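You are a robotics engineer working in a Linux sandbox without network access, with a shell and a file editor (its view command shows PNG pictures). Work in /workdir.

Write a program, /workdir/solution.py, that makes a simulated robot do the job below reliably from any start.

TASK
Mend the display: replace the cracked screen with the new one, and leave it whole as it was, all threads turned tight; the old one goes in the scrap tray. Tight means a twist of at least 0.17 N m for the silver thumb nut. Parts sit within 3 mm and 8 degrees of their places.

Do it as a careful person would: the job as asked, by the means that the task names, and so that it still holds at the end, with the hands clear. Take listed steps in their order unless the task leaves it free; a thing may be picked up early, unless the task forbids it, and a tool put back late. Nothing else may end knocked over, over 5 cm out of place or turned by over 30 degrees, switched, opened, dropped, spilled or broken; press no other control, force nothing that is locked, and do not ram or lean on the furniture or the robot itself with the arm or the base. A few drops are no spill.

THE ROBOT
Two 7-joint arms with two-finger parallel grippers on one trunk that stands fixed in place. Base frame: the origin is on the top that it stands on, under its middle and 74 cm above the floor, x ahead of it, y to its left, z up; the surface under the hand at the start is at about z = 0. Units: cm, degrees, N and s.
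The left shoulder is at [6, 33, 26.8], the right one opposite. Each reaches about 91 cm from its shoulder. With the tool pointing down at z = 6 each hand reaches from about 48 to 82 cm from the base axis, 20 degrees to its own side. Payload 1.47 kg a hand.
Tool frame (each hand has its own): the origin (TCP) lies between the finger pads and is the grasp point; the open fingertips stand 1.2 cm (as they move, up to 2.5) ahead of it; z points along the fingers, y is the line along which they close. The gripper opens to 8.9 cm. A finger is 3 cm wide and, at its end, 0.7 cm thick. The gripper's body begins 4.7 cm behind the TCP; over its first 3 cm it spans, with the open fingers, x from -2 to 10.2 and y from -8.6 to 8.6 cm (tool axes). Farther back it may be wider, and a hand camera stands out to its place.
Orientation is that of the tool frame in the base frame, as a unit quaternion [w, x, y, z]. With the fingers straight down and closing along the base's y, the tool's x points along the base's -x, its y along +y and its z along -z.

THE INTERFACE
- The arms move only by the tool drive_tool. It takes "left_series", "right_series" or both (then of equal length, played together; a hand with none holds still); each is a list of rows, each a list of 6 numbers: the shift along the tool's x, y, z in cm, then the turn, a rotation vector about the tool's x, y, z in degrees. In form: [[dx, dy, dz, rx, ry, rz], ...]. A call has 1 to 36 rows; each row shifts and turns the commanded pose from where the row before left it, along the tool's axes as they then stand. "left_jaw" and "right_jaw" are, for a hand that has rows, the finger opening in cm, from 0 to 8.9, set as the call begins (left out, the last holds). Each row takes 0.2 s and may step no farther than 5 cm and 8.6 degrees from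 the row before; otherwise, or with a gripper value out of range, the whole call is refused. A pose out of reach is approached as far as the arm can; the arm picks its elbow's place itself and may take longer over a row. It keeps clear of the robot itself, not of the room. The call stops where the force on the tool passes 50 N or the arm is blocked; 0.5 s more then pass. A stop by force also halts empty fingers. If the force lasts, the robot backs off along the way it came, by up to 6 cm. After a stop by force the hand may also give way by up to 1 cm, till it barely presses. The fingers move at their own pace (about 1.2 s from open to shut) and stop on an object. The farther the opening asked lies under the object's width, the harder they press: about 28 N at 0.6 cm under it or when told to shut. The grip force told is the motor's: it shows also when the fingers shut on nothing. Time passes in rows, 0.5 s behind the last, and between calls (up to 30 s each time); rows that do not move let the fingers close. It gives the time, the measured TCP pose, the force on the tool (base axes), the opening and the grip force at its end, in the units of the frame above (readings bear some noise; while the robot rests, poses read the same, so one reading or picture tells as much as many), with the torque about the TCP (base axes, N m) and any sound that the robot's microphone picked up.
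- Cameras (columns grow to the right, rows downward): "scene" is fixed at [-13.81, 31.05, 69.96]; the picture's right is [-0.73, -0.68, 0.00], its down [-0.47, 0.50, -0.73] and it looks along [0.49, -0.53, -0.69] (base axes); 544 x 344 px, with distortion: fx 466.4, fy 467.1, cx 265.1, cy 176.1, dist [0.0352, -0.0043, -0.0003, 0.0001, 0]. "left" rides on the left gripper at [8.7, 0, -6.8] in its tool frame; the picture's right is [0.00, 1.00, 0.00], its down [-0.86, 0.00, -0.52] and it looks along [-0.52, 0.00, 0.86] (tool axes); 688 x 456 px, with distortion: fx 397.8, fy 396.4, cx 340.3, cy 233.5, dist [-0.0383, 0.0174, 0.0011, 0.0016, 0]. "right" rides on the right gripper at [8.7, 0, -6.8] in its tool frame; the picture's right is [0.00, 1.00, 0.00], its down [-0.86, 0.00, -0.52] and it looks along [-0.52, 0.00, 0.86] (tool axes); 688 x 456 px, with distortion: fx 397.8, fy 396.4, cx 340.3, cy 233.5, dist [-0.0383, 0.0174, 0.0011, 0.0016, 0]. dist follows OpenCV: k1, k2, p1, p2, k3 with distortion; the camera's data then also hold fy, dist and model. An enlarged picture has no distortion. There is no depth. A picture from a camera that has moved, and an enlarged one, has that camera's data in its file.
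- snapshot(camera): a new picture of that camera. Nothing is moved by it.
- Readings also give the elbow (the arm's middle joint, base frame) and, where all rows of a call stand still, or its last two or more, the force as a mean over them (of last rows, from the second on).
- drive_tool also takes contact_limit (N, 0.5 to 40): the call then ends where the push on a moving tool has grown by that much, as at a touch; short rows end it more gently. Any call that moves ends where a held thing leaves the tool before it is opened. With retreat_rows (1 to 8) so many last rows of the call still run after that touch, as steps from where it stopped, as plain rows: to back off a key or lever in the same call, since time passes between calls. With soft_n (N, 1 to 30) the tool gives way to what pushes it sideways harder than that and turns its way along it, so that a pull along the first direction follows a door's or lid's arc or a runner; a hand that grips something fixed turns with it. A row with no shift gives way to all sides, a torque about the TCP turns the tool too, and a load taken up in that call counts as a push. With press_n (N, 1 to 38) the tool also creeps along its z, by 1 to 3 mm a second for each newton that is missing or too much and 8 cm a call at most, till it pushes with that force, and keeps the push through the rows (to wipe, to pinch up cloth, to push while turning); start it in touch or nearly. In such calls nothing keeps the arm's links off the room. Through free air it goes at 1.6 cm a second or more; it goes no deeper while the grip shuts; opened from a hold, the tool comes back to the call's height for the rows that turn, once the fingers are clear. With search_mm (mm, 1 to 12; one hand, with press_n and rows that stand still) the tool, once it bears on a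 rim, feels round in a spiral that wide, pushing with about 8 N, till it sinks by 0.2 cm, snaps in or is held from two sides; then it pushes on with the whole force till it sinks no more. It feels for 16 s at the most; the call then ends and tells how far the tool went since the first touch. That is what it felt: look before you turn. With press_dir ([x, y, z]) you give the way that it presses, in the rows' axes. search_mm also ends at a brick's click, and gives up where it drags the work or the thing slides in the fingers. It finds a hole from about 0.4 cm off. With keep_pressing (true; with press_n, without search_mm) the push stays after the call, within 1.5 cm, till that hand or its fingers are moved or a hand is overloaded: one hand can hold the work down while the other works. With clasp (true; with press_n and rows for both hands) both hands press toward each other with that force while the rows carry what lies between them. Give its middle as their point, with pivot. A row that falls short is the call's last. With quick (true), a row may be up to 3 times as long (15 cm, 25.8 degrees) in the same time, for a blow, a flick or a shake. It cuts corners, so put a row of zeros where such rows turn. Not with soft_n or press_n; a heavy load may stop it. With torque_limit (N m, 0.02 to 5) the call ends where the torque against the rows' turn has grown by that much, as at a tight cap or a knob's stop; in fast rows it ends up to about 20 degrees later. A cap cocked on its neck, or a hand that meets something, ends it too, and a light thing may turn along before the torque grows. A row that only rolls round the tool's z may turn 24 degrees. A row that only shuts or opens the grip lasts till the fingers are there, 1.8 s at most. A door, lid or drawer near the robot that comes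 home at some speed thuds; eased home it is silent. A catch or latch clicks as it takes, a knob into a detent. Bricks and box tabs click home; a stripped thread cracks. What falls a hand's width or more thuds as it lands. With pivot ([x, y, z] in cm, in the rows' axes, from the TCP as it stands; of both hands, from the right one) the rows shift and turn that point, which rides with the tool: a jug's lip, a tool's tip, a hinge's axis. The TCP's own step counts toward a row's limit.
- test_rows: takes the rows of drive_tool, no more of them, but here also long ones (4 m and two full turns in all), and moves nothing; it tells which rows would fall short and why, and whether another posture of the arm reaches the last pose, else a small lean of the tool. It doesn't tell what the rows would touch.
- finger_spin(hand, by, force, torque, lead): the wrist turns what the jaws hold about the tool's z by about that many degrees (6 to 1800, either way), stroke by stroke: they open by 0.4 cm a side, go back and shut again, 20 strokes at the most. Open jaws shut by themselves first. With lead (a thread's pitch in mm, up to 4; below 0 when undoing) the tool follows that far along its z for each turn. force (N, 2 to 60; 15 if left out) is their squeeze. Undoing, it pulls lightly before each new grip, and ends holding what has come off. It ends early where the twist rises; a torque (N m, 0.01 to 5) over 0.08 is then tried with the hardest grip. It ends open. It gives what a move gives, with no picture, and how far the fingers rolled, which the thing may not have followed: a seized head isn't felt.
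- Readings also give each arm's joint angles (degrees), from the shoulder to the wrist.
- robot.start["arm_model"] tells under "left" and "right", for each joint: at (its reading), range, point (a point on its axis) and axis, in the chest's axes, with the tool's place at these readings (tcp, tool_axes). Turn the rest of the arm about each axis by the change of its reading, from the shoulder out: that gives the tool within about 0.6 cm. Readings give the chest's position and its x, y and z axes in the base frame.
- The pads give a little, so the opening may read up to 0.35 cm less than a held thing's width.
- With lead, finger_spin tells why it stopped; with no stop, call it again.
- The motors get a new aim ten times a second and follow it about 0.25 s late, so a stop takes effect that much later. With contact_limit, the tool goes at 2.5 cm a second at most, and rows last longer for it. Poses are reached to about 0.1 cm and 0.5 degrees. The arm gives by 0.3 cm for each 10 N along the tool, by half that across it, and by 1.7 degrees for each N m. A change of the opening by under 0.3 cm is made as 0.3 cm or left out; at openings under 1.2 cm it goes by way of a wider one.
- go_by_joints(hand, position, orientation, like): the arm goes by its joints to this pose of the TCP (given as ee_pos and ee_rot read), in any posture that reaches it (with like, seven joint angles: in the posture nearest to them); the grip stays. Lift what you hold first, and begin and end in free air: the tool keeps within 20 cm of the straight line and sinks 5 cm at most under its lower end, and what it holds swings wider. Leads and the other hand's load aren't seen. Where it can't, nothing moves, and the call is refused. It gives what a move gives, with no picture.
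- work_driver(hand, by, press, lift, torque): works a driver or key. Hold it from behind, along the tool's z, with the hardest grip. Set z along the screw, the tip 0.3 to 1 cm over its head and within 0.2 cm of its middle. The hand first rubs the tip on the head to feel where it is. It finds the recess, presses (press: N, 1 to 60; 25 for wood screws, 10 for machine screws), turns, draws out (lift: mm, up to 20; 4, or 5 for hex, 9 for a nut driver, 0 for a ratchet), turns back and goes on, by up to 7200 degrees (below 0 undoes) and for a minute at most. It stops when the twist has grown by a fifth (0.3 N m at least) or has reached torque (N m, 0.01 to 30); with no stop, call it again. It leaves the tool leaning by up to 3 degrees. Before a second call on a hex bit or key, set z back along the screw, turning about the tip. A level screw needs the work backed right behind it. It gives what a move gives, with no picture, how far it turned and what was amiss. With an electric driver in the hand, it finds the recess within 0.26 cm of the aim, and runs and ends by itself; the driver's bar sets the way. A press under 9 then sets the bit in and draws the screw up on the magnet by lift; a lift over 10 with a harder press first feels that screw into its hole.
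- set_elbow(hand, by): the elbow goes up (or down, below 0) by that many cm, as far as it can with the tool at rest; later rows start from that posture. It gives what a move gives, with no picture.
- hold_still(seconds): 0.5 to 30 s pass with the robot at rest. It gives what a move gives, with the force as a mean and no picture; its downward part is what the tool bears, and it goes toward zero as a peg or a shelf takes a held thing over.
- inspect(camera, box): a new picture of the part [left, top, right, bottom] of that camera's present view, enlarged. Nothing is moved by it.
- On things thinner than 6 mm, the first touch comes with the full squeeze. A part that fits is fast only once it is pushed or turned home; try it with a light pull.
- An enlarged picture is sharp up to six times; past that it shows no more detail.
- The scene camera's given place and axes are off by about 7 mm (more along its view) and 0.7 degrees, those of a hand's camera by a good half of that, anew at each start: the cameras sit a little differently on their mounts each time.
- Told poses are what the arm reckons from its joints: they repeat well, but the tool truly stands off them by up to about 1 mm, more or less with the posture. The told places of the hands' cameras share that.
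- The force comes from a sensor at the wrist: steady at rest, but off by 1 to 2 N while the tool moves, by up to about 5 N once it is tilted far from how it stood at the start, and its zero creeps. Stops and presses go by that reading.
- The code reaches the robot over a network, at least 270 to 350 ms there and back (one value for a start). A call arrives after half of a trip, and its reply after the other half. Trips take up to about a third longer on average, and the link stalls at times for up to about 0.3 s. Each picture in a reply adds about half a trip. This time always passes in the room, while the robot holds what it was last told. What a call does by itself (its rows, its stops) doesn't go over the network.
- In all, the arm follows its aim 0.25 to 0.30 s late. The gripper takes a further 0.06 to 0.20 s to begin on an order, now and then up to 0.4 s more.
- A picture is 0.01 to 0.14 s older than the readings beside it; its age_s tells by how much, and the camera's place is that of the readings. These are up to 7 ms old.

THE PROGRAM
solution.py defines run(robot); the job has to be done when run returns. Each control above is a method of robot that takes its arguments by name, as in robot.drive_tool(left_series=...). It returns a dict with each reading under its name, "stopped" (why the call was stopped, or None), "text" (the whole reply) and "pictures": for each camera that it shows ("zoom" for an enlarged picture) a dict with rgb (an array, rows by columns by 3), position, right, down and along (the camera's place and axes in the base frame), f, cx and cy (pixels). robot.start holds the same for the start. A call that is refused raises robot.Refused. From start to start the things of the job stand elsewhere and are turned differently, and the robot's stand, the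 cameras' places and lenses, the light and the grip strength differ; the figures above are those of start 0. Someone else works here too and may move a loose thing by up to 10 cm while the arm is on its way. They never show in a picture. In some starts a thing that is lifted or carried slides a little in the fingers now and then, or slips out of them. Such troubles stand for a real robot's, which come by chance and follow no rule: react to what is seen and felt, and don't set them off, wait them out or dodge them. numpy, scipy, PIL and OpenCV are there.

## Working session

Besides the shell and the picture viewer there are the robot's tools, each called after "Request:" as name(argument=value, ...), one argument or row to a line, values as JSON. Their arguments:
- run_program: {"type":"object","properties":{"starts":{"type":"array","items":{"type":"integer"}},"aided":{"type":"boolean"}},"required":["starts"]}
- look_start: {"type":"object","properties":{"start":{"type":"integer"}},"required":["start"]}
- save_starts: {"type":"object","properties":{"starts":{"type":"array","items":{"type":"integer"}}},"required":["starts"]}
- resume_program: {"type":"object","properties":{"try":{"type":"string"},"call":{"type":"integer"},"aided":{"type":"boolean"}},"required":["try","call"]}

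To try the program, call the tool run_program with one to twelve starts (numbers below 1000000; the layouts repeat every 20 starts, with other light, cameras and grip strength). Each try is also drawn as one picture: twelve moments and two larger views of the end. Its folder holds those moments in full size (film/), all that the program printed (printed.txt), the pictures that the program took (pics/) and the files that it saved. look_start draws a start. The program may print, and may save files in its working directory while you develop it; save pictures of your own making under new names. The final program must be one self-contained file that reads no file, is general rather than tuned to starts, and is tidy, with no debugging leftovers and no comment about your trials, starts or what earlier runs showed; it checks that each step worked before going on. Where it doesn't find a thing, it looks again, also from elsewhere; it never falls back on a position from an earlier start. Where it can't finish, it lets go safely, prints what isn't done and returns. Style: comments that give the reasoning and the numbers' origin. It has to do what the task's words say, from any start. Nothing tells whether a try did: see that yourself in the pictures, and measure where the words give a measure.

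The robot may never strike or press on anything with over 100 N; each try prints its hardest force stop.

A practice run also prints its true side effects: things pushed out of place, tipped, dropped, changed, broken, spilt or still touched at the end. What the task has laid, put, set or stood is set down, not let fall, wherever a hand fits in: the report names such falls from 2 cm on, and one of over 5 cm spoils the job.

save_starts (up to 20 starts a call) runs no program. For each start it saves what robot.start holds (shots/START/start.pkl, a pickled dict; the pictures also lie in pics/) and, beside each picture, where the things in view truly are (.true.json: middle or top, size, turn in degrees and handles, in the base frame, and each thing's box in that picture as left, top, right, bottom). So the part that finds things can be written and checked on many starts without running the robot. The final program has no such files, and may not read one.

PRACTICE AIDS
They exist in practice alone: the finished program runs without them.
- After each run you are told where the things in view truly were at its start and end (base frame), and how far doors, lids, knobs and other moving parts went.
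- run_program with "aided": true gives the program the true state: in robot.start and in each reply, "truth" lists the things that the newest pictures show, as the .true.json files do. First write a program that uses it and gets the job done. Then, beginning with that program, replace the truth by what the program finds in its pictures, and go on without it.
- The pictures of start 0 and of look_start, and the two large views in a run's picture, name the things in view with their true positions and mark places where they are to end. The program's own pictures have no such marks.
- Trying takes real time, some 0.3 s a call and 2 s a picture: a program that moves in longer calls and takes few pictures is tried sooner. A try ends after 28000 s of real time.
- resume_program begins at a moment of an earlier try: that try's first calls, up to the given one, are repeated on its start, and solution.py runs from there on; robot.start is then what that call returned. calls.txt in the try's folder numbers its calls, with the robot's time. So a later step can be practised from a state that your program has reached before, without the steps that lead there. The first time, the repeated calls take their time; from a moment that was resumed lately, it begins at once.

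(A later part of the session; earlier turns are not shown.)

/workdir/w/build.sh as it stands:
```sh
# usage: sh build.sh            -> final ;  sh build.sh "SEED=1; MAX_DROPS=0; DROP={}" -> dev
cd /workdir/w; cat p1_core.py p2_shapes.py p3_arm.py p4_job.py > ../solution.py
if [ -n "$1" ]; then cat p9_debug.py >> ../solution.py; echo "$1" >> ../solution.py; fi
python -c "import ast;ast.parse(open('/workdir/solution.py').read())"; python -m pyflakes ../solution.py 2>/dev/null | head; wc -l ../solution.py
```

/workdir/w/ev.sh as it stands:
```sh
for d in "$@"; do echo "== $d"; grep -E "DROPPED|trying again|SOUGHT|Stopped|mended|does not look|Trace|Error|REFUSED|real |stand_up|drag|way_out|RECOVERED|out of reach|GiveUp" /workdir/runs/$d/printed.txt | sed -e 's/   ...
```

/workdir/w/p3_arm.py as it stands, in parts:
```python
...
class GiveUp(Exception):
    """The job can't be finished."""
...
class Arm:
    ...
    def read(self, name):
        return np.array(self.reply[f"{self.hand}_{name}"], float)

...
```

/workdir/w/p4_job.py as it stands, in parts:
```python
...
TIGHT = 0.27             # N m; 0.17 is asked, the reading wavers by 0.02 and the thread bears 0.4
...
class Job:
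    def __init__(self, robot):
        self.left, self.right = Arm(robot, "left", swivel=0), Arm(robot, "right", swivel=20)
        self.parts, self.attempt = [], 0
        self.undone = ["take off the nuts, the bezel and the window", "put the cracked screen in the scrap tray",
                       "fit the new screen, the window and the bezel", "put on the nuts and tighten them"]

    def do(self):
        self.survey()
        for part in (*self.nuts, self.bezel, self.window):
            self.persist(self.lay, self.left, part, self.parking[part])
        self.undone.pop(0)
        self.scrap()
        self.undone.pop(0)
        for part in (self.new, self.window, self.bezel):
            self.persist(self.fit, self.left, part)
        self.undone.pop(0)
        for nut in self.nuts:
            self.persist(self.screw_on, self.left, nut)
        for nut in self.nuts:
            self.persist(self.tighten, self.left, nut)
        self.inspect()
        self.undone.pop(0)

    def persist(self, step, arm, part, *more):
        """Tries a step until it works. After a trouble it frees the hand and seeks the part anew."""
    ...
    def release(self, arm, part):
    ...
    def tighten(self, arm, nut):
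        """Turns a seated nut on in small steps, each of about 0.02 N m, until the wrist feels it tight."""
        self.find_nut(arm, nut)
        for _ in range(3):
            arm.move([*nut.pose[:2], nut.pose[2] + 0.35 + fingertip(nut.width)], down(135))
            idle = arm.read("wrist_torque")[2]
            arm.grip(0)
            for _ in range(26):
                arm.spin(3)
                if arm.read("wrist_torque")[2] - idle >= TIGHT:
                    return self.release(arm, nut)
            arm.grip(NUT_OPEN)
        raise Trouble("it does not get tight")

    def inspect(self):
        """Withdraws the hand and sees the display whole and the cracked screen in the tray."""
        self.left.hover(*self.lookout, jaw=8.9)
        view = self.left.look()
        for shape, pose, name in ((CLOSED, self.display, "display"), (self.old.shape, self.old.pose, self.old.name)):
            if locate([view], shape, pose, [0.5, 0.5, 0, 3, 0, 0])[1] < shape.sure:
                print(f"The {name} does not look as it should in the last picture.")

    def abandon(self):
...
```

View /workdir/runs/076_start119/film.png

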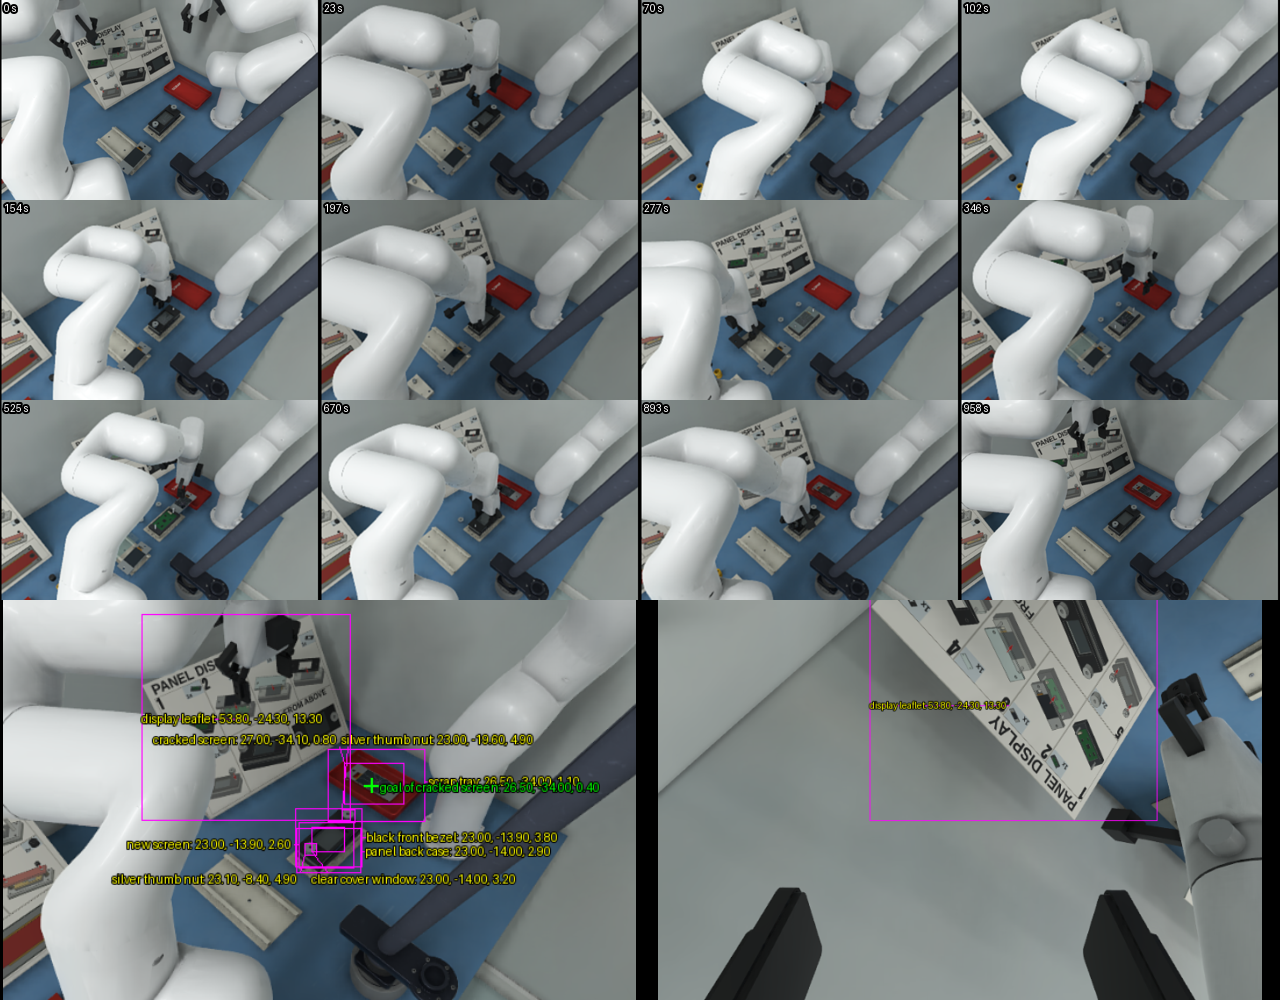

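View /workdir/runs/076_start113/film.png

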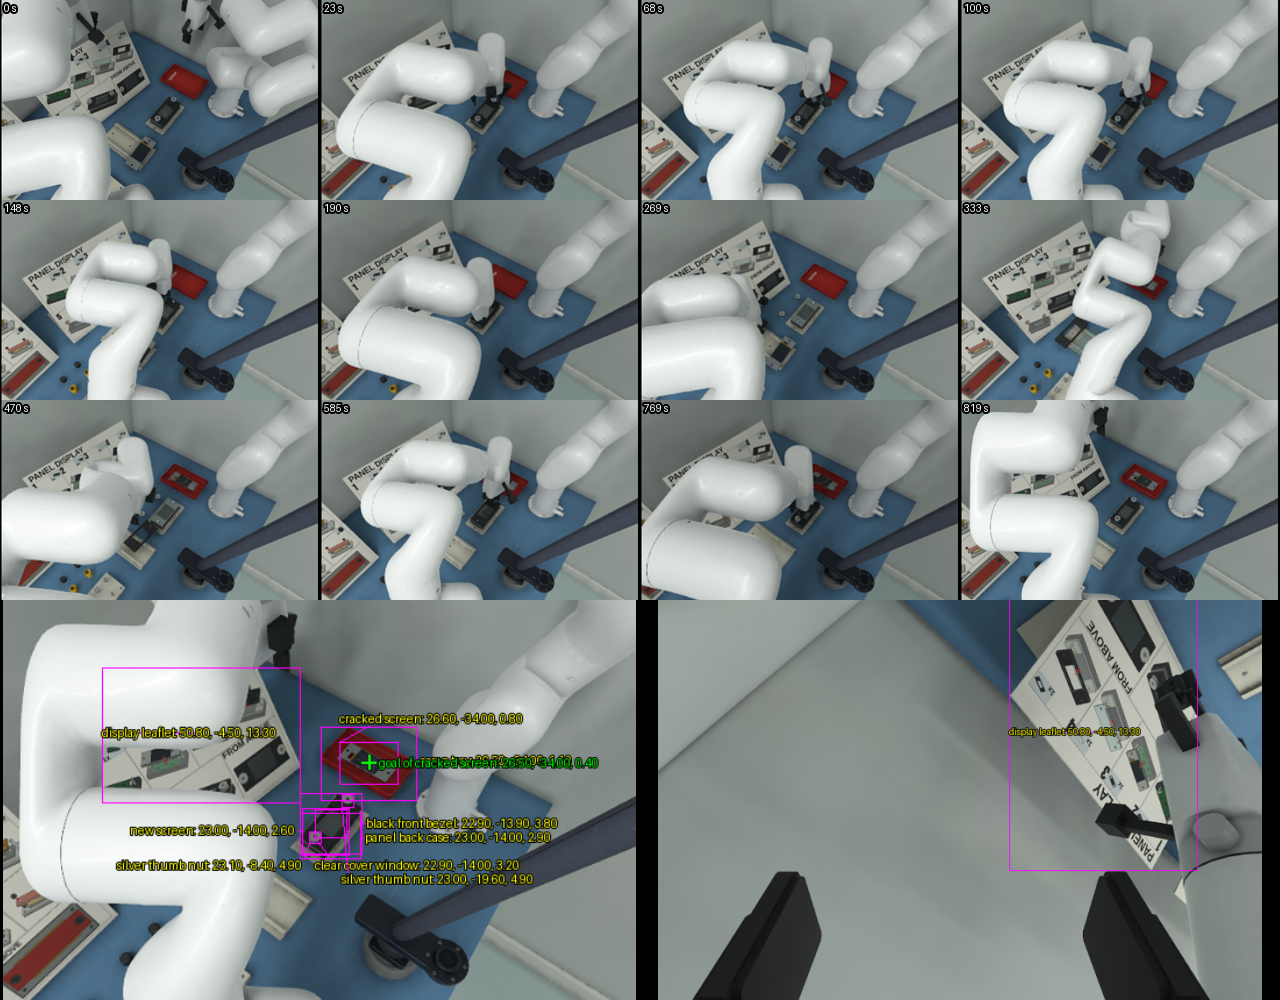

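```bash
cd /workdir/runs; for d in */; do if [ -f $d/solution.py ] && ! grep -q "MAX_DROPS=[1-9]" $d/solution.py && ! grep -q "CASES, CODE\|ST, LENS" $d/solution.py; then grep -hE "trying again|^Stopped|does not look" $d/printed.txt | cut -c1-90 | sed "s|^|$(echo $d | cut -c1-3) |"; fi; done | awk '$1>=30' | cut -c5- | sort | uniq -c | sort -rn | head -40
```

```text
     14 window: the fingers met something; trying again
     11 cracked screen: it slipped out of the fingers; trying again
     11 cracked screen: it lies where the fingers can't take it; trying again
      6 window: the fingers did not close on it; trying again
      5 second nut: it is not where it was; trying again
      5 bezel: the fingers met something; trying again
      4 first nut: it is not where it was; trying again
      3 new screen: the fingers met something; trying again
      3 cracked screen: there was no room for the fingers; trying again
      2 window: it slipped out of the fingers; trying again
      2 new screen: it slipped out of the fingers; trying again
      1 bezel: it slipped out of the fingers; trying again
      1 Stopped: the new screen was not found. Not done: fit the new screen, the window and the be
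      1 Stopped: no attempt with the cracked screen worked. Not done: put the cracked screen in th
      1 Stopped: it found no way there; nothing moved. Not done: put the cracked screen in the scr
```

```bash
cd /workdir/runs; for d in */; do if [ -f $d/solution.py ] && ! grep -q "MAX_DROPS=[1-9]" $d/solution.py && ! grep -q "CASES, CODE\|ST, LENS" $d/solution.py; then grep -hE "met something|did not close|^Stopped|does not look" $d/printed.txt | cut -c1-60 | sed "s|^|$d |"; fi; done | awk '$1>="030"' | uniq -c
```

```text
      5 036_start48/ bezel: the fingers met something; trying again
      1 054_start51/ Stopped: the new screen was not found. Not done: fit the new
     14 054_start54/ window: the fingers met something; trying again
      6 054_start55/ window: the fingers did not close on it; trying again
      3 054_start55/ new screen: the fingers met something; trying again
      1 058_start101/ Stopped: no attempt with the cracked screen worked. Not done
      1 058_start108/ Stopped: it found no way there; nothing moved. Not done: put
```

```bash
cd /workdir/w; python - <<'EOF'
def sub(f, a, b):
    s = open(f).read(); assert s.count(a) == 1, (f, a, s.count(a)); open(f, 'w').write(s.replace(a, b))
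sub('p4_job.py', '''                if arm.read("wrist_torque")[2] - idle >= TIGHT:
                    return self.release(arm, nut)
''', '''                twist = arm.read("wrist_torque")[2] - idle
                if twist >= TIGHT:
                    print(f"{nut.name}: tight at {twist:.2f} N m")
                    return self.release(arm, nut)
''')
sub('p4_job.py', '''                print(f"The {name} does not look as it should in the last picture.")
''', '''                raise GiveUp(f"the {name} does not look as it should in the last picture")
''')
sub('p4_job.py', '''                       "fit the new screen, the window and the bezel", "put on the nuts and tighten them"]
''', '''                       "fit the new screen, the window and the bezel", "put on the nuts and tighten them",
                       "see that all is in its place"]
''')
sub('p4_job.py', '''            self.persist(self.tighten, self.left, nut)
        self.inspect()
        self.undone.pop(0)
''', '''            self.persist(self.tighten, self.left, nut)
        self.undone.pop(0)
        self.inspect()
''')
EOF
sh build.sh "SEED=21; MAX_DROPS=3; DROP={'screen':0.35,'window':0.3,'bezel':0.3,'nut':0.15}; STOP=0"
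```

```text
1762 ../solution.py
```

Request:
run_program(
  starts=[0,1,2,3,5,6,8,9,11,13,15,18],
)

```text
start 0: the program ran to its end; ended at 895 s after 445 calls; force stops 0; side effects: none; picture: runs/077_start0/film.png
truly, at the start (base frame, cm): new screen middle [25.5, 5.5, 1.6], turned -87.0 degrees; clear cover window middle [28.0, -14.0, 3.2], turned -90.0 degrees; black front bezel middle [28.0, -14.0, 3.8], turned -90.0 degrees; silver thumb nut middle [28.0, -8.4, 4.9], turned -90.0 degrees; silver thumb nut middle [28.0, -19.6, 4.9], turned -90.0 degrees; cracked screen middle [28.0, -14.0, 2.6], turned -90.0 degrees; scrap tray top [31.5, -34.0, 0.4], turned -90.0 degrees; scrap tray middle [31.5, -34.0, 1.1], turned -90.0 degrees; panel back case middle [28.0, -14.0, 2.9], turned -90.0 degrees; display leaflet middle [59.6, -19.3, 13.3], turned -95.0 degrees; yellow die spring middle [35.5, 22.5, 1.9], turned -90.0 degrees; black stop cap middle [41.5, 22.5, 0.9], turned -90.0 degrees; black stop cap middle [41.5, 29.0, 0.9], turned -90.0 degrees
truly, at the end (base frame, cm): new screen middle [27.9, -14.0, 2.6], turned -90.0 degrees; clear cover window middle [27.9, -14.1, 3.2], turned -90.0 degrees; black front bezel middle [27.9, -14.1, 3.8], turned -90.0 degrees; silver thumb nut middle [27.9, -8.4, 4.9], turned -24.0 degrees; silver thumb nut middle [27.9, -19.6, 4.9], turned -6.0 degrees; cracked screen middle [29.8, -33.2, 0.8], turned 0.0 degrees; scrap tray top [31.5, -34.0, 0.4], turned -90.0 degrees; display leaflet middle [59.6, -19.3, 13.3], turned -95.0 degrees; panel back case middle [27.9, -14.0, 2.9], turned -90.0 degrees; scrap tray middle [31.5, -34.0, 1.1], turned -90.0 degrees
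                                                                                                                                                                                                                                                                                                                                                                                                                                                                                                                                                                                                                                                                                                                                                                                                                                                                                                                                                                                                                                                                                                                                                                                                                                                                                                                                                                                                                                                                                                                                                                                                                                                                                                                                                                                                                                                                                                                                                                                                                                                                                                                                                                                                                                                                                                                                                                                                                                                                                                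                                                                                                  .

start 1: the program ran to its end; ended at 1444 s after 722 calls; force stops 0; side effects: none; picture: runs/077_start1/film.png
truly, at the start (base frame, cm): new screen middle [20.5, 5.5, 1.6], turned -87.0 degrees; clear cover window middle [23.0, -14.0, 3.2], turned -90.0 degrees; black front bezel middle [23.0, -14.0, 3.8], turned -90.0 degrees; silver thumb nut middle [23.0, -8.4, 4.9], turned -90.0 degrees; silver thumb nut middle [23.0, -19.6, 4.9], turned -90.0 degrees; cracked screen middle [23.0, -14.0, 2.6], turned -90.0 degrees; scrap tray top [26.5, -34.0, 0.4], turned -90.0 degrees; scrap tray middle [26.5, -34.0, 1.1], turned -90.0 degrees; display leaflet middle [50.2, -23.0, 13.3], turned -97.0 degrees; panel back case middle [23.0, -14.0, 2.9], turned -90.0 degrees; black stop cap middle [36.5, 22.5, 0.9], turned -90.0 degrees; yellow die spring middle [30.5, 22.5, 1.9], turned -90.0 degrees
truly, at the end (base frame, cm): new screen middle [23.0, -14.0, 2.6], turned -91.0 degrees; clear cover window middle [23.0, -14.0, 3.2], turned -91.0 degrees; black front bezel middle [23.0, -14.0, 3.8], turned -91.0 degrees; silver thumb nut middle [23.0, -8.4, 4.9], turned -12.0 degrees; silver thumb nut middle [22.9, -19.6, 4.9], turned -7.0 degrees; cracked screen middle [26.5, -34.0, 0.8], turned 0.0 degrees; scrap tray top [26.5, -34.0, 0.4], turned -90.0 degrees; display leaflet middle [50.2, -23.0, 13.3], turned -97.0 degrees; panel back case middle [23.0, -14.0, 2.9], turned -91.0 degrees; scrap tray middle [26.5, -34.0, 1.1], turned -90.0 degrees
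                                                                                                                                                                                                                                                                                                                                                                                                                                                                                                                                                                                                                                                                                                                                                                                                                                                                                                                                                                                                                                                                                                                                                                                                                                                                                                                                                                                                                                                                                                                                                                                                                                                                                                                                                                                                                                                                                                                                                                                                                                                                                                                                                                                                                                                                                                                                                                                                                                                                                                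                                                                                                  .

start 2: the program ran to its end; ended at 1100 s after 534 calls; force stops 0; side effects: none; picture: runs/077_start2/film.png
truly, at the start (base frame, cm): new screen middle [25.5, 0.5, 1.6], turned -87.0 degrees; clear cover window middle [28.0, -19.0, 3.2], turned -90.0 degrees; black front bezel middle [28.0, -19.0, 3.8], turned -90.0 degrees; silver thumb nut middle [28.0, -13.4, 4.9], turned -90.0 degrees; silver thumb nut middle [28.0, -24.6, 4.9], turned -90.0 degrees; cracked screen middle [28.0, -19.0, 2.6], turned -90.0 degrees; scrap tray top [31.5, -39.0, 0.4], turned -90.0 degrees; display leaflet middle [56.4, -24.3, 13.3], turned -87.0 degrees; scrap tray middle [31.5, -39.0, 1.1], turned -90.0 degrees; black stop cap middle [41.5, 17.5, 0.9], turned -90.0 degrees; panel back case middle [28.0, -19.0, 2.9], turned -90.0 degrees; yellow die spring middle [35.5, 17.5, 1.9], turned -90.0 degrees; pilot punch middle [28.9, 15.6, 1.8], turned -90.0 degrees; black stop cap middle [41.5, 24.0, 0.9], turned -90.0 degrees
truly, at the end (base frame, cm): new screen middle [28.0, -18.9, 2.6], turned -90.0 degrees; clear cover window middle [27.9, -19.1, 3.2], turned -91.0 degrees; black front bezel middle [27.9, -19.0, 3.8], turned -91.0 degrees; silver thumb nut middle [28.1, -13.4, 4.9], turned -24.0 degrees; silver thumb nut middle [28.0, -24.6, 4.9], turned -1.0 degrees; cracked screen middle [31.2, -39.0, 0.8], turned 0.0 degrees; scrap tray top [31.5, -39.0, 0.4], turned -90.0 degrees; display leaflet middle [56.4, -24.3, 13.3], turned -87.0 degrees; panel back case middle [28.0, -19.0, 2.9], turned -91.0 degrees; scrap tray middle [31.5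, -39.0, 1.1], turned -90.0 degrees; pilot punch middle [28.9, 15.6, 1.8], turned -90.0 degrees; yellow die spring middle [35.5, 17.5, 1.9], turned -90.0 degrees
                                                                                                                                                                                                                                                                                                                                                                                                                                                                                                                                                                                                                                                                                                                                                                                                                                                                                                                                                                                                                                                                                                                                                                                                                                                                                                                                                                                                                                                                                                                                                                                                                                                                                                                                                                                                                                                                                                                                                                                                                                                                                                                                                                                                                                                                                                                              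                                                                                                                                                                                                                                                                    .

start 3: the program ran to its end; ended at 979 s after 516 calls; force stops 0; side effects: none; picture: runs/077_start3/film.png
truly, at the start (base frame, cm): new screen middle [20.5, 5.5, 1.6], turned -87.0 degrees; clear cover window middle [23.0, -14.0, 3.2], turned -90.0 degrees; black front bezel middle [23.0, -14.0, 3.8], turned -90.0 degrees; silver thumb nut middle [23.0, -8.4, 4.9], turned -90.0 degrees; silver thumb nut middle [23.0, -19.6, 4.9], turned -90.0 degrees; cracked screen middle [23.0, -14.0, 2.6], turned -90.0 degrees; scrap tray top [26.5, -34.0, 0.4], turned -90.0 degrees; display leaflet middle [54.0, -22.9, 13.3], turned -98.0 degrees; scrap tray middle [26.5, -34.0, 1.1], turned -90.0 degrees; panel back case middle [23.0, -14.0, 2.9], turned -90.0 degrees; black stop cap middle [36.5, 22.5, 0.9], turned -90.0 degrees; yellow die spring middle [30.5, 22.5, 1.9], turned -90.0 degrees; pilot punch middle [23.9, 20.6, 1.8], turned -90.0 degrees; black stop cap middle [36.5, 29.0, 0.9], turned -90.0 degrees; square punch middle [23.9, 24.6, 1.8], turned -90.0 degrees; yellow die spring middle [30.5, 29.0, 1.9], turned -90.0 degrees
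truly, at the end (base frame, cm): new screen middle [22.9, -13.9, 2.6], turned -91.0 degrees; clear cover window middle [23.0, -14.0, 3.2], turned -91.0 degrees; black front bezel middle [23.0, -14.0, 3.8], turned -91.0 degrees; silver thumb nut middle [23.1, -8.4, 4.9], turned -7.0 degrees; silver thumb nut middle [22.9, -19.6, 4.9], turned -106.0 degrees; cracked screen middle [26.6, -34.0, 0.8], turned 0.0 degrees; scrap tray top [26.5, -34.0, 0.4], turned -90.0 degrees; display leaflet middle [54.0, -22.9, 13.3], turned -98.0 degrees; panel back case middle [23.0, -14.0, 2.9], turned -91.0 degrees; scrap tray middle [26.5, -34.0, 1.1], turned -90.0 degrees
                                                                                                                                                                                                                                                                                                                                                                                                                                                                                                                                                                                                                                                                                                                                                                                                                                                                                                                                                                                                                                                                                                                                                                                                                                                                                                                                                                                                                                                                                                                                                                                                                                                                                                                                                                                                 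                                                                                                                                                                                                                                                                                                                                                                                                                                                                                                                                                                                                                                                                                                                                                                                                 .

start 5: the program ran to its end; ended at 1128 s after 548 calls; force stops 0; side effects: none; picture: runs/077_start5/film.png
truly, at the start (base frame, cm): new screen middle [25.5, -4.5, 1.6], turned -87.0 degrees; clear cover window middle [28.0, -24.0, 3.2], turned -90.0 degrees; black front bezel middle [28.0, -24.0, 3.8], turned -90.0 degrees; silver thumb nut middle [28.0, -18.4, 4.9], turned -90.0 degrees; silver thumb nut middle [28.0, -29.6, 4.9], turned -90.0 degrees; cracked screen middle [28.0, -24.0, 2.6], turned -90.0 degrees; scrap tray top [31.5, -44.0, 0.4], turned -90.0 degrees; scrap tray middle [31.5, -44.0, 1.1], turned -90.0 degrees; display leaflet middle [58.6, -11.9, 13.3], turned -81.0 degrees; pilot punch middle [28.9, 10.6, 1.8], turned -90.0 degrees; yellow die spring middle [35.5, 12.5, 1.9], turned -90.0 degrees; panel back case middle [28.0, -24.0, 2.9], turned -90.0 degrees; black stop cap middle [41.5, 12.5, 0.9], turned -90.0 degrees; square punch middle [28.9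, 14.6, 1.8], turned -90.0 degrees; yellow die spring middle [35.5, 19.0, 1.9], turned -90.0 degrees; black stop cap middle [41.5, 19.0, 0.9], turned -90.0 degrees
truly, at the end (base frame, cm): new screen middle [28.0, -24.0, 2.6], turned -90.0 degrees; clear cover window middle [27.9, -24.0, 3.2], turned -90.0 degrees; black front bezel middle [27.9, -24.0, 3.8], turned -91.0 degrees; silver thumb nut middle [28.1, -18.4, 4.9], turned -132.0 degrees; silver thumb nut middle [27.9, -29.6, 4.9], turned -9.0 degrees; cracked screen middle [31.6, -44.1, 0.8], turned 1.0 degrees; scrap tray top [31.5, -44.0, 0.4], turned -90.0 degrees; display leaflet middle [58.6, -11.9, 13.3], turned -81.0 degrees; panel back case middle [28.0, -24.0, 2.9], turned -91.0 degrees; pilot punch middle [28.9, 10.6, 1.8], turned -90.0 degrees; yellow die spring middle [35.5, 12.5, 1.9], turned -90.0 degrees; black stop cap middle [41.5, 12.5, 0.9], turned -90.0 degrees; square punch middle [28.9, 14.6, 1.8], turned -90.0 degrees; steel dowel middle [23.9, 12.6, 2.0], turned -90.0 degrees; scrap tray middle [31.5, -44.0, 1.1], turned -90.0 degrees
                                                                                                                                                                                                                                                                                                                                                                                                                                                                                                                                                                                                                                                                                                                                                                                                                                                                                                                                                                                                                                                                                                                                                                                                                                                                                                      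                                                                                                                                                                                                                                                                                                                                                                                                                                                                                                                                                                                                                                                                                                                                                                                                                                                                                                                                                                                                                                                                                                                                                                                                                                                                                            .

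start 6: the program ran to its end; ended at 787 s after 381 calls; force stops 0; side effects: none; picture: runs/077_start6/film.png
truly, at the start (base frame, cm): new screen middle [20.5, 5.5, 1.6], turned -87.0 degrees; clear cover window middle [23.0, -14.0, 3.2], turned -90.0 degrees; black front bezel middle [23.0, -14.0, 3.8], turned -90.0 degrees; silver thumb nut middle [23.0, -8.4, 4.9], turned -90.0 degrees; silver thumb nut middle [23.0, -19.6, 4.9], turned -90.0 degrees; cracked screen middle [23.0, -14.0, 2.6], turned -90.0 degrees; scrap tray top [26.5, -34.0, 0.4], turned -90.0 degrees; display leaflet middle [50.9, -8.3, 13.3], turned -96.0 degrees; scrap tray middle [26.5, -34.0, 1.1], turned -90.0 degrees; panel back case middle [23.0, -14.0, 2.9], turned -90.0 degrees; black stop cap middle [36.5, 22.5, 0.9], turned -90.0 degrees; pilot punch middle [23.9, 20.6, 1.8], turned -90.0 degrees
truly, at the end (base frame, cm): new screen middle [23.1, -14.0, 2.6], turned -90.0 degrees; clear cover window middle [23.1, -13.9, 3.2], turned -90.0 degrees; black front bezel middle [22.9, -13.9, 3.8], turned -90.0 degrees; silver thumb nut middle [23.1, -8.4, 4.9], turned -6.0 degrees; silver thumb nut middle [23.0, -19.6, 4.9], turned -9.0 degrees; cracked screen middle [26.8, -33.9, 0.8], turned 0.0 degrees; scrap tray top [26.5, -34.0, 0.4], turned -90.0 degrees; display leaflet middle [50.9, -8.3, 13.3], turned -96.0 degrees; panel back case middle [23.0, -14.0, 2.9], turned -90.0 degrees; scrap tray middle [26.5, -34.0, 1.1], turned -90.0 degrees
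                                                                                                                                                                                                                                                                                                                                                                                                                                                                                                                                                                                                                                                                                                                                                                                                                                                                                                                                                                                                                                                                                                                                                                                                                                                                                                                                                                                                                                                                                                                                                                                                                                                                                                                                                                                                                                                                                                                                                                                                                                                                                                                                                                                                                                                                                                                                                                                                                                                                                                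                                                                                                  .

start 8: the program ran to its end; ended at 1101 s after 545 calls; force stops 0; side effects: none; picture: runs/077_start8/film.png
truly, at the start (base frame, cm): new screen middle [20.5, -4.5, 1.6], turned -87.0 degrees; clear cover window middle [23.0, -24.0, 3.2], turned -90.0 degrees; black front bezel middle [23.0, -24.0, 3.8], turned -90.0 degrees; silver thumb nut middle [23.0, -18.4, 4.9], turned -90.0 degrees; silver thumb nut middle [23.0, -29.6, 4.9], turned -90.0 degrees; cracked screen middle [23.0, -24.0, 2.6], turned -90.0 degrees; scrap tray top [26.5, -44.0, 0.4], turned -90.0 degrees; display leaflet middle [48.5, -12.4, 13.3], turned -93.0 degrees; black stop cap middle [36.5, 12.5, 0.9], turned -90.0 degrees; yellow die spring middle [30.5, 12.5, 1.9], turned -90.0 degrees; pilot punch middle [23.9, 10.6, 1.8], turned -90.0 degrees; scrap tray middle [26.5, -44.0, 1.1], turned -90.0 degrees; panel back case middle [23.0, -24.0, 2.9], turned -90.0 degrees; square punch middle [23.9, 14.6, 1.8], turned -90.0 degrees; black stop cap middle [36.5, 19.0, 0.9], turned -90.0 degrees; yellow die spring middle [30.5, 19.0, 1.9], turned -90.0 degrees
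truly, at the end (base frame, cm): new screen middle [23.0, -23.9, 2.6], turned -90.0 degrees; clear cover window middle [23.0, -24.0, 3.2], turned -90.0 degrees; black front bezel middle [23.0, -23.9, 3.8], turned -90.0 degrees; silver thumb nut middle [23.1, -18.4, 4.9], turned -9.0 degrees; silver thumb nut middle [23.0, -29.6, 4.9], turned -96.0 degrees; cracked screen middle [26.6, -43.8, 0.8], turned 0.0 degrees; scrap tray top [26.5, -44.0, 0.4], turned -90.0 degrees; display leaflet middle [48.5, -12.4, 13.3], turned -93.0 degrees; panel back case middle [23.0, -24.0, 2.9], turned -91.0 degrees; yellow die spring middle [30.5, 12.5, 1.9], turned -90.0 degrees; black stop cap middle [36.5, 12.5, 0.9], turned -90.0 degrees; pilot punch middle [23.9, 10.6, 1.8], turned -90.0 degrees; square punch middle [23.9, 14.6, 1.8], turned -90.0 degrees
                                                                                                                                                                                                                                                                                                                                                                                                                                                                                                                                                                                                                                                                                                                                                                                                                                                                                                                                                                                                                                                                                                                                                                                                                                                                                                                                                                                                                                                                                                                                                                                                   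                                                                                                                                                                                                                                                                                                                                                                                                                                                                                                                                                                                                                                                                                                                                                                                                                                                                                                                                                                                               .

start 9: the program ran to its end; ended at 1083 s after 512 calls; force stops 0; side effects: none; picture: runs/077_start9/film.png
truly, at the start (base frame, cm): new screen middle [20.5, 5.5, 1.6], turned -87.0 degrees; clear cover window middle [23.0, -14.0, 3.2], turned -90.0 degrees; black front bezel middle [23.0, -14.0, 3.8], turned -90.0 degrees; silver thumb nut middle [23.0, -8.4, 4.9], turned -90.0 degrees; silver thumb nut middle [23.0, -19.6, 4.9], turned -90.0 degrees; cracked screen middle [23.0, -14.0, 2.6], turned -90.0 degrees; scrap tray top [26.5, -34.0, 0.4], turned -90.0 degrees; scrap tray middle [26.5, -34.0, 1.1], turned -90.0 degrees; display leaflet middle [49.5, -25.3, 13.3], turned -94.0 degrees; panel back case middle [23.0, -14.0, 2.9], turned -90.0 degrees; black stop cap middle [36.5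, 22.5, 0.9], turned -90.0 degrees; yellow die spring middle [30.5, 22.5, 1.9], turned -90.0 degrees; pilot punch middle [23.9, 20.6, 1.8], turned -90.0 degrees; square punch middle [23.9, 24.6, 1.8], turned -90.0 degrees
truly, at the end (base frame, cm): new screen middle [23.0, -14.0, 2.6], turned -91.0 degrees; clear cover window middle [23.0, -13.9, 3.2], turned -91.0 degrees; black front bezel middle [23.1, -13.9, 3.8], turned -91.0 degrees; silver thumb nut middle [23.1, -8.4, 4.9], turned -22.0 degrees; silver thumb nut middle [23.0, -19.6, 4.9], turned -12.0 degrees; cracked screen middle [26.6, -33.9, 0.8], turned 0.0 degrees; scrap tray top [26.5, -34.0, 0.4], turned -90.0 degrees; display leaflet middle [49.5, -25.3, 13.3], turned -94.0 degrees; panel back case middle [23.0, -14.0, 2.9], turned -91.0 degrees; scrap tray middle [26.5, -34.0, 1.1], turned -90.0 degrees
                                                                                                                                                                                                                                                                                                                                                                                                                                                                                                                                                                                                                                                                                                                                                                                                                                                                                                                                                                                                                                                                                                                                                                                                                                                                                                                                                                                                                                                                                                                                                                   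                                                                                                                                                                                                                                                                                                                                                                                                                                                                                                                                                                                                                                                                                                                                                                                                                                                                                                                                                                                                                               .

start 11: the program ran to its end; ended at 885 s after 435 calls; force stops 0; side effects: none; picture: runs/077_start11/film.png
truly, at the start (base frame, cm): new screen middle [25.5, 5.5, 1.6], turned -87.0 degrees; clear cover window middle [28.0, -14.0, 3.2], turned -90.0 degrees; black front bezel middle [28.0, -14.0, 3.8], turned -90.0 degrees; silver thumb nut middle [28.0, -8.4, 4.9], turned -90.0 degrees; silver thumb nut middle [28.0, -19.6, 4.9], turned -90.0 degrees; cracked screen middle [28.0, -14.0, 2.6], turned -90.0 degrees; scrap tray top [31.5, -34.0, 0.4], turned -90.0 degrees; display leaflet middle [57.4, -6.3, 13.3], turned -96.0 degrees; scrap tray middle [31.5, -34.0, 1.1], turned -90.0 degrees; panel back case middle [28.0, -14.0, 2.9], turned -90.0 degrees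; black stop cap middle [41.5, 22.5, 0.9], turned -90.0 degrees; yellow die spring middle [35.5, 22.5, 1.9], turned -90.0 degrees; pilot punch middle [28.9, 20.6, 1.8], turned -90.0 degrees; black stop cap middle [41.5, 29.0, 0.9], turned -90.0 degrees; steel dowel middle [23.9, 22.6, 2.0], turned -90.0 degrees
truly, at the end (base frame, cm): new screen middle [28.1, -14.0, 2.6], turned -91.0 degrees; clear cover window middle [28.1, -14.0, 3.2], turned -90.0 degrees; black front bezel middle [28.1, -14.0, 3.8], turned -90.0 degrees; silver thumb nut middle [28.1, -8.4, 4.9], turned -12.0 degrees; silver thumb nut middle [28.0, -19.6, 4.9], turned -7.0 degrees; cracked screen middle [30.1, -33.2, 0.8], turned 0.0 degrees; scrap tray top [31.5, -34.0, 0.4], turned -90.0 degrees; display leaflet middle [57.4, -6.3, 13.3], turned -96.0 degrees; panel back case middle [28.0, -14.0, 2.9], turned -90.0 degrees; scrap tray middle [31.5, -34.0, 1.1], turned -90.0 degrees
                                                                                                                                                                                                                                                                                                                                                                                                                                                                                                                                                                                                                                                                                                                                                                                                                                                                                                                                                                                                                                                                                                                                                                                                                                                                                                                                                                                                                                                                          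                                                                                                                                                                                                                                                                                                                                                                                                                                                                                                                                                                                                                                                                                                                                                                                                                                                                                                                                                                                                                                                                                                                        .

start 13: the program ran to its end; ended at 1069 s after 527 calls; force stops 0; side effects: none; picture: runs/077_start13/film.png
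truly, at the start (base frame, cm): new screen middle [20.5, 5.5, 1.6], turned -87.0 degrees; clear cover window middle [23.0, -14.0, 3.2], turned -90.0 degrees; black front bezel middle [23.0, -14.0, 3.8], turned -90.0 degrees; silver thumb nut middle [23.0, -8.4, 4.9], turned -90.0 degrees; silver thumb nut middle [23.0, -19.6, 4.9], turned -90.0 degrees; cracked screen middle [23.0, -14.0, 2.6], turned -90.0 degrees; scrap tray top [26.5, -34.0, 0.4], turned -90.0 degrees; display leaflet middle [50.8, -4.5, 13.3], turned -97.0 degrees; scrap tray middle [26.5, -34.0, 1.1], turned -90.0 degrees; panel back case middle [23.0, -14.0, 2.9], turned -90.0 degrees; black stop cap middle [36.5, 22.5, 0.9], turned -90.0 degrees; yellow die spring middle [30.5, 22.5, 1.9], turned -90.0 degrees; pilot punch middle [23.9, 20.6, 1.8], turned -90.0 degrees
truly, at the end (base frame, cm): new screen middle [23.0, -14.0, 2.6], turned -90.0 degrees; clear cover window middle [23.0, -14.0, 3.2], turned -91.0 degrees; black front bezel middle [23.0, -14.0, 3.8], turned -90.0 degrees; silver thumb nut middle [23.1, -8.4, 4.9], turned -7.0 degrees; silver thumb nut middle [23.0, -19.6, 4.9], turned -12.0 degrees; cracked screen middle [26.8, -34.0, 0.8], turned 0.0 degrees; scrap tray top [26.5, -34.0, 0.4], turned -90.0 degrees; display leaflet middle [50.8, -4.5, 13.3], turned -97.0 degrees; panel back case middle [23.0, -14.0, 2.9], turned -91.0 degrees; scrap tray middle [26.5, -34.0, 1.1], turned -90.0 degrees
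                                                                                                                                                                                                                                                                                                                                                                                                                                                                                                                                                                                                                                                                                                                                                                                                                                                                                                                                                                                                                                                                                                                                                                                                                                                                                                                                                                                                                                                                                                                                                                                                                                                                                                                                                                                                                                                                                                                                                                                                                                                                                                                                                                                                                                                                                                                                                                                                                                                                                                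                                                                                                  .

start 15: the program ran to its end; ended at 1601 s after 791 calls; force stops 0; side effects: none; picture: runs/077_start15/film.png
truly, at the start (base frame, cm): new screen middle [25.5, 0.5, 1.6], turned -87.0 degrees; clear cover window middle [28.0, -19.0, 3.2], turned -90.0 degrees; black front bezel middle [28.0, -19.0, 3.8], turned -90.0 degrees; silver thumb nut middle [28.0, -13.4, 4.9], turned -90.0 degrees; silver thumb nut middle [28.0, -24.6, 4.9], turned -90.0 degrees; cracked screen middle [28.0, -19.0, 2.6], turned -90.0 degrees; scrap tray top [31.5, -39.0, 0.4], turned -90.0 degrees; display leaflet middle [54.3, -7.0, 13.3], turned -91.0 degrees; black stop cap middle [41.5, 17.5, 0.9], turned -90.0 degrees; yellow die spring middle [35.5, 17.5, 1.9], turned -90.0 degrees; scrap tray middle [31.5, -39.0, 1.1], turned -90.0 degrees; pilot punch middle [28.9, 15.6, 1.8], turned -90.0 degrees; panel back case middle [28.0, -19.0, 2.9], turned -90.0 degrees; yellow die spring middle [35.5, 24.0, 1.9], turned -90.0 degrees; square punch middle [28.9, 19.6, 1.8], turned -90.0 degrees; steel dowel middle [23.9, 17.6, 2.0], turned -90.0 degrees
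truly, at the end (base frame, cm): new screen middle [28.0, -19.0, 2.6], turned -90.0 degrees; clear cover window middle [28.0, -19.1, 3.2], turned -90.0 degrees; black front bezel middle [28.0, -19.0, 3.8], turned -90.0 degrees; silver thumb nut middle [28.1, -13.4, 4.9], turned 84.0 degrees; silver thumb nut middle [28.0, -24.6, 4.9], turned 66.0 degrees; cracked screen middle [31.7, -39.1, 0.8], turned 0.0 degrees; scrap tray top [31.5, -39.0, 0.4], turned -90.0 degrees; display leaflet middle [54.3, -7.0, 13.3], turned -91.0 degrees; panel back case middle [28.0, -19.0, 2.9], turned -91.0 degrees; scrap tray middle [31.5, -39.0, 1.1], turned -90.0 degrees; pilot punch middle [28.9, 15.6, 1.8], turned -90.0 degrees; yellow die spring middle [35.5, 17.5, 1.9], turned -90.0 degrees; black stop cap middle [41.5, 17.5, 0.9], turned -90.0 degrees
                                                                                                                                                                                                                                                                                                                                                                                                                                                                                                                                                                                                                                                                                                                                                                                                                                                                                                                                                                                                                                                                                                                                                                                                                                                                                                                                                                                                                                                                                                                                                                                                      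                                                                                                                                                                                                                                                                                                                                                                                                                                                                                                                                                                                                                                                                                                                                                                                                                                                                                                                                                                                            .

start 18: the program ran to its end; ended at 993 s after 507 calls; force stops 0; side effects: none; picture: runs/077_start18/film.png
truly, at the start (base frame, cm): new screen middle [20.5, 5.5, 1.6], turned -87.0 degrees; clear cover window middle [23.0, -14.0, 3.2], turned -90.0 degrees; black front bezel middle [23.0, -14.0, 3.8], turned -90.0 degrees; silver thumb nut middle [23.0, -8.4, 4.9], turned -90.0 degrees; silver thumb nut middle [23.0, -19.6, 4.9], turned -90.0 degrees; cracked screen middle [23.0, -14.0, 2.6], turned -90.0 degrees; scrap tray top [26.5, -34.0, 0.4], turned -90.0 degrees; display leaflet middle [50.1, -3.9, 13.3], turned -89.0 degrees; scrap tray middle [26.5, -34.0, 1.1], turned -90.0 degrees; panel back case middle [23.0, -14.0, 2.9], turned -90.0 degrees; black stop cap middle [36.5,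 22.5, 0.9], turned -90.0 degrees; yellow die spring middle [30.5, 22.5, 1.9], turned -90.0 degrees
truly, at the end (base frame, cm): new screen middle [23.0, -14.1, 2.6], turned -90.0 degrees; clear cover window middle [23.0, -14.1, 3.2], turned -90.0 degrees; black front bezel middle [23.0, -14.1, 3.8], turned -90.0 degrees; silver thumb nut middle [23.1, -8.4, 4.9], turned -9.0 degrees; silver thumb nut middle [23.0, -19.6, 4.9], turned -9.0 degrees; cracked screen middle [26.6, -34.1, 0.8], turned 1.0 degrees; scrap tray top [26.5, -34.0, 0.4], turned -90.0 degrees; display leaflet middle [50.1, -3.9, 13.3], turned -89.0 degrees; panel back case middle [23.0, -14.0, 2.9], turned -90.0 degrees; scrap tray middle [26.5, -34.0, 1.1], turned -90.0 degrees
                                                                                                                                                                                                                                                                                                                                                                                                                                                                                                                                                                                                                                                                                                                                                                                                                                                                                                                                                                                                                                                                                                                                                                                                                                                                                                                                                                                                                                                                                                                                                                                                                                                                                                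                                                                                                                                                                                                                                                                                                                                                                                                                                                                                                                                                                                                                                                                                                                                                                                                                                                                                                  .
```

```bash
cd /workdir/w; sh build.sh; cd ../runs; grep -c DROPPED 077*/printed.txt | tr '\n' ' '; echo; grep -hE "tight at|mended|Stopped" 077*/printed.txt | sed 's/.*tight at //' | sort | uniq -c; sh ../w/ev.sh 077_start15 077_start1 | grep -v "^ DROPPED\|on purpose"
```

```text
1644 ../solution.py
077_start0/printed.txt:2 077_start1/printed.txt:3 077_start11/printed.txt:1 077_start13/printed.txt:3 077_start15/printed.txt:3 077_start18/printed.txt:3 077_start2/printed.txt:3 077_start3/printed.txt:3 077_start5/printed.txt:3 077_start6/printed.txt:1 077_start8/printed.txt:3 077_start9/printed.txt:3 
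      4 0.27 N m
      6 0.28 N m
      8 0.29 N m
      3 0.30 N m
      1 0.31 N m
      2 0.32 N m
     12 The display is mended.
== 077_start15
 t379 c167 SOUGHT window EST [ 27.91 -19.09 3.2 ] yaw 90 tilt 0
 t479 c216 SOUGHT window EST [ 32.16 -10.4 1.92] yaw 98 tilt 35
 t494 c223 drag window 
 way_out 0 [1.49 0.2 0. ]
 t582 c277 SOUGHT second nut EST [21.47 -8.8 0.99] yaw 104 tilt 47
 t626 c296 stand_up second nut 
second nut: it had fallen over
 t688 c333 SOUGHT second nut EST [20.32 -8.81 0.75] yaw 90 tilt 0
window: there was no room for the fingers
 t796 c386 SOUGHT window EST [ 32.13 -10.41 1.93] yaw 98 tilt 35
 t808 c390 drag window 
 way_out 0 [ 5.01 -3.35 0. ]
window: there was no room for the fingers
 t916 c446 SOUGHT window EST [ 32.11 -10.42 1.92] yaw 98 tilt 35
 way_out 0 [1.49 0.2 0. ]
 t935 c454 drag window 
window: there was no room for the fingers
 t1009 c488 SOUGHT window EST [ 34.06 -10.64 0.61] yaw 109 tilt 6
 way_out 0 [ 3.17 -3.15 0. ]
 t1039 c498 drag window 
window: there was no room for the fingers
 t1099 c527 SOUGHT window EST [ 35.86 -12.61 0.2 ] yaw 109 tilt 0
The display is mended.
real 1501 robot 1600
== 077_start1
 t432 c202 SOUGHT new screen EST [18.49 -6.47 1.64] yaw 60 tilt 29
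 way_out 0 [-3.29 1.3 0. ]
 t467 c215 drag new screen 
new screen: there was no room for the fingers
 t538 c253 SOUGHT new screen EST [15.72 -5.44 0.7 ] yaw 57 tilt 0
 t752 c367 SOUGHT new screen EST [ 19.11 -11.83 1.99] yaw 90 tilt 40
 way_out 0 [-5. 0.04 0. ]
 t790 c381 drag new screen 
new screen: there was no room for the fingers
 t856 c418 SOUGHT new screen EST [ 15.9 -11.79 0.4 ] yaw 89 tilt 0
 way_out 0 [0.02 2.5 0. ]
 t886 c430 drag new screen 
new screen: there was no room for the fingers
 t962 c473 SOUGHT new screen EST [15.9 -8.99 0.4 ] yaw 90 tilt 0
 t1074 c535 SOUGHT new screen EST [15.86 -8.83 0.4 ] yaw 89 tilt 0
The display is mended.
real 1576 robot 1443
```

```bash
cd /workdir/runs; grep -n -A12 "t494" 077_start15/printed.txt | cut -c1-200; grep -n -B14 "t1074" 077_start1/printed.txt | cut -c1-200
```

```text
58:  t494 c223 drag window 
59-    way_out 0 [1.49 0.2  0.  ]
60-    #33 recognise NUT [35.86 -9.17  0.   89.84  0.    0.  ] q1.00
61-    #34 recognise NUT [35.91 -9.16  0.   89.84  0.    0.  ] q1.00
62-  t512 c235 grip second nut [0.91 0.   3.38] ov0.69 h90 l0 F[-0.4  0.6 -0.3] w2.20
63-  DROPPED second nut at [20.93 -8.79  1.94 90.36  0.    0.  ]
64-second nut: dropped on purpose; trying again
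65-    #38 seek TUMBLED_NUT [21.64 -8.78  0.   90.32  0.    0.  ] q0.66 LOW 8s
66-    #38 seek TUMBLED_NUT [ 27.6  -13.75   4.21  90.36   0.     0.  ] q0.54 LOW
67-    #38 seek TUMBLED_NUT [20.92 -8.81  0.51 90.18  0.   47.76] q0.88 45s
68-    #42 seek TUMBLED_NUT [ 20.92  -8.8    0.48 103.6  -14.25  45.5 ] q0.92 16s
69-    #42 seek TUMBLED_NUT [ 22.39  -8.81   1.84 106.62 -17.7  224.5 ] q0.74 LOW 10s
70-  t582 c277 SOUGHT second nut EST [21.47 -8.8   0.99] yaw 104 tilt 47
103-    #74 seek SCREEN [ 21.76 -12.87   2.1   93.83   5.85  -2.68] q0.45 LOW 6s
104-    #74 seek SCREEN [15.91 -9.    0.09 89.77  0.02  0.45] q0.98 13s
105-    #78 seek SCREEN [15.9  -8.99  0.02 89.76 -0.07  0.37] q0.98 6s
106-  t962 c473 SOUGHT new screen EST [15.9  -8.99  0.4 ] yaw 90 tilt 0
107-    #79 find_studs STUDS [ 23.01 -14.12   0.    89.55   0.     0.  ] q0.92
108-    #80 recognise SCREEN [15.87 -9.    0.   89.7   0.    0.  ] q1.00
109-    #81 recognise SCREEN [15.89 -8.99  0.   89.77  0.    0.  ] q1.00
110-  t990 c488 grip new screen [5.45 0.   2.29] ov0.82 h90 l0 F[-1.1 -1.8  0.9] w5.21
111-  DROPPED new screen at [15.89 -8.93  1.61 89.77  0.    0.  ]
112-new screen: dropped on purpose; trying again
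113-    #85 seek SCREEN [15.88 -8.83  0.   89.48  0.    0.  ] q0.99 35s
114-    #85 seek SCREEN [ 21.74 -12.85   2.06  94.5    6.94   2.06] q0.47 LOW 13s
115-    #85 seek SCREEN [15.89 -8.84  0.07 89.5  -0.05  0.62] q0.98 17s
116-    #89 seek SCREEN [15.86 -8.83  0.02 89.49 -0.12  0.6 ] q0.99 12s
117:  t1074 c535 SOUGHT new screen EST [15.86 -8.83  0.4 ] yaw 89 tilt 0
```

```bash
cd /workdir; python -m pyflakes solution.py; awk 'length>120' solution.py | wc -l; grep -nE "open\(|pickle|json|truth|MAX_DROPS|debug|trial|start [0-9]|run [0-9]|earlier" solution.py; grep -n "print(" solution.py; cp solution.py w/sol_078.py; ls runs | sed 's/.*start//' | sort -n | uniq | tr '\n' ' '
```

```text
0
942:                print(f"{part.name}: {trouble}; trying again")
1613:                    print(f"{nut.name}: tight at {twist:.2f} N m")
1640:        print("The display is mended.")
1642:        print(f"Stopped: {reason}. Not done: {'; '.join(job.undone)}.")
0 1 2 3 4 5 6 7 8 9 10 11 12 13 14 15 16 17 18 19 25 27 28 40 41 42 43 44 45 46 47 48 49 50 51 52 53 54 55 56 57 58 59 60 62 65 67 68 69 71 74 75 78 88 100 101 102 103 104 105 106 107 108 109 110 111 112 113 114 115 116 117 118 119 120 122 125 128 
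python3.13: No module named pyflakes
```

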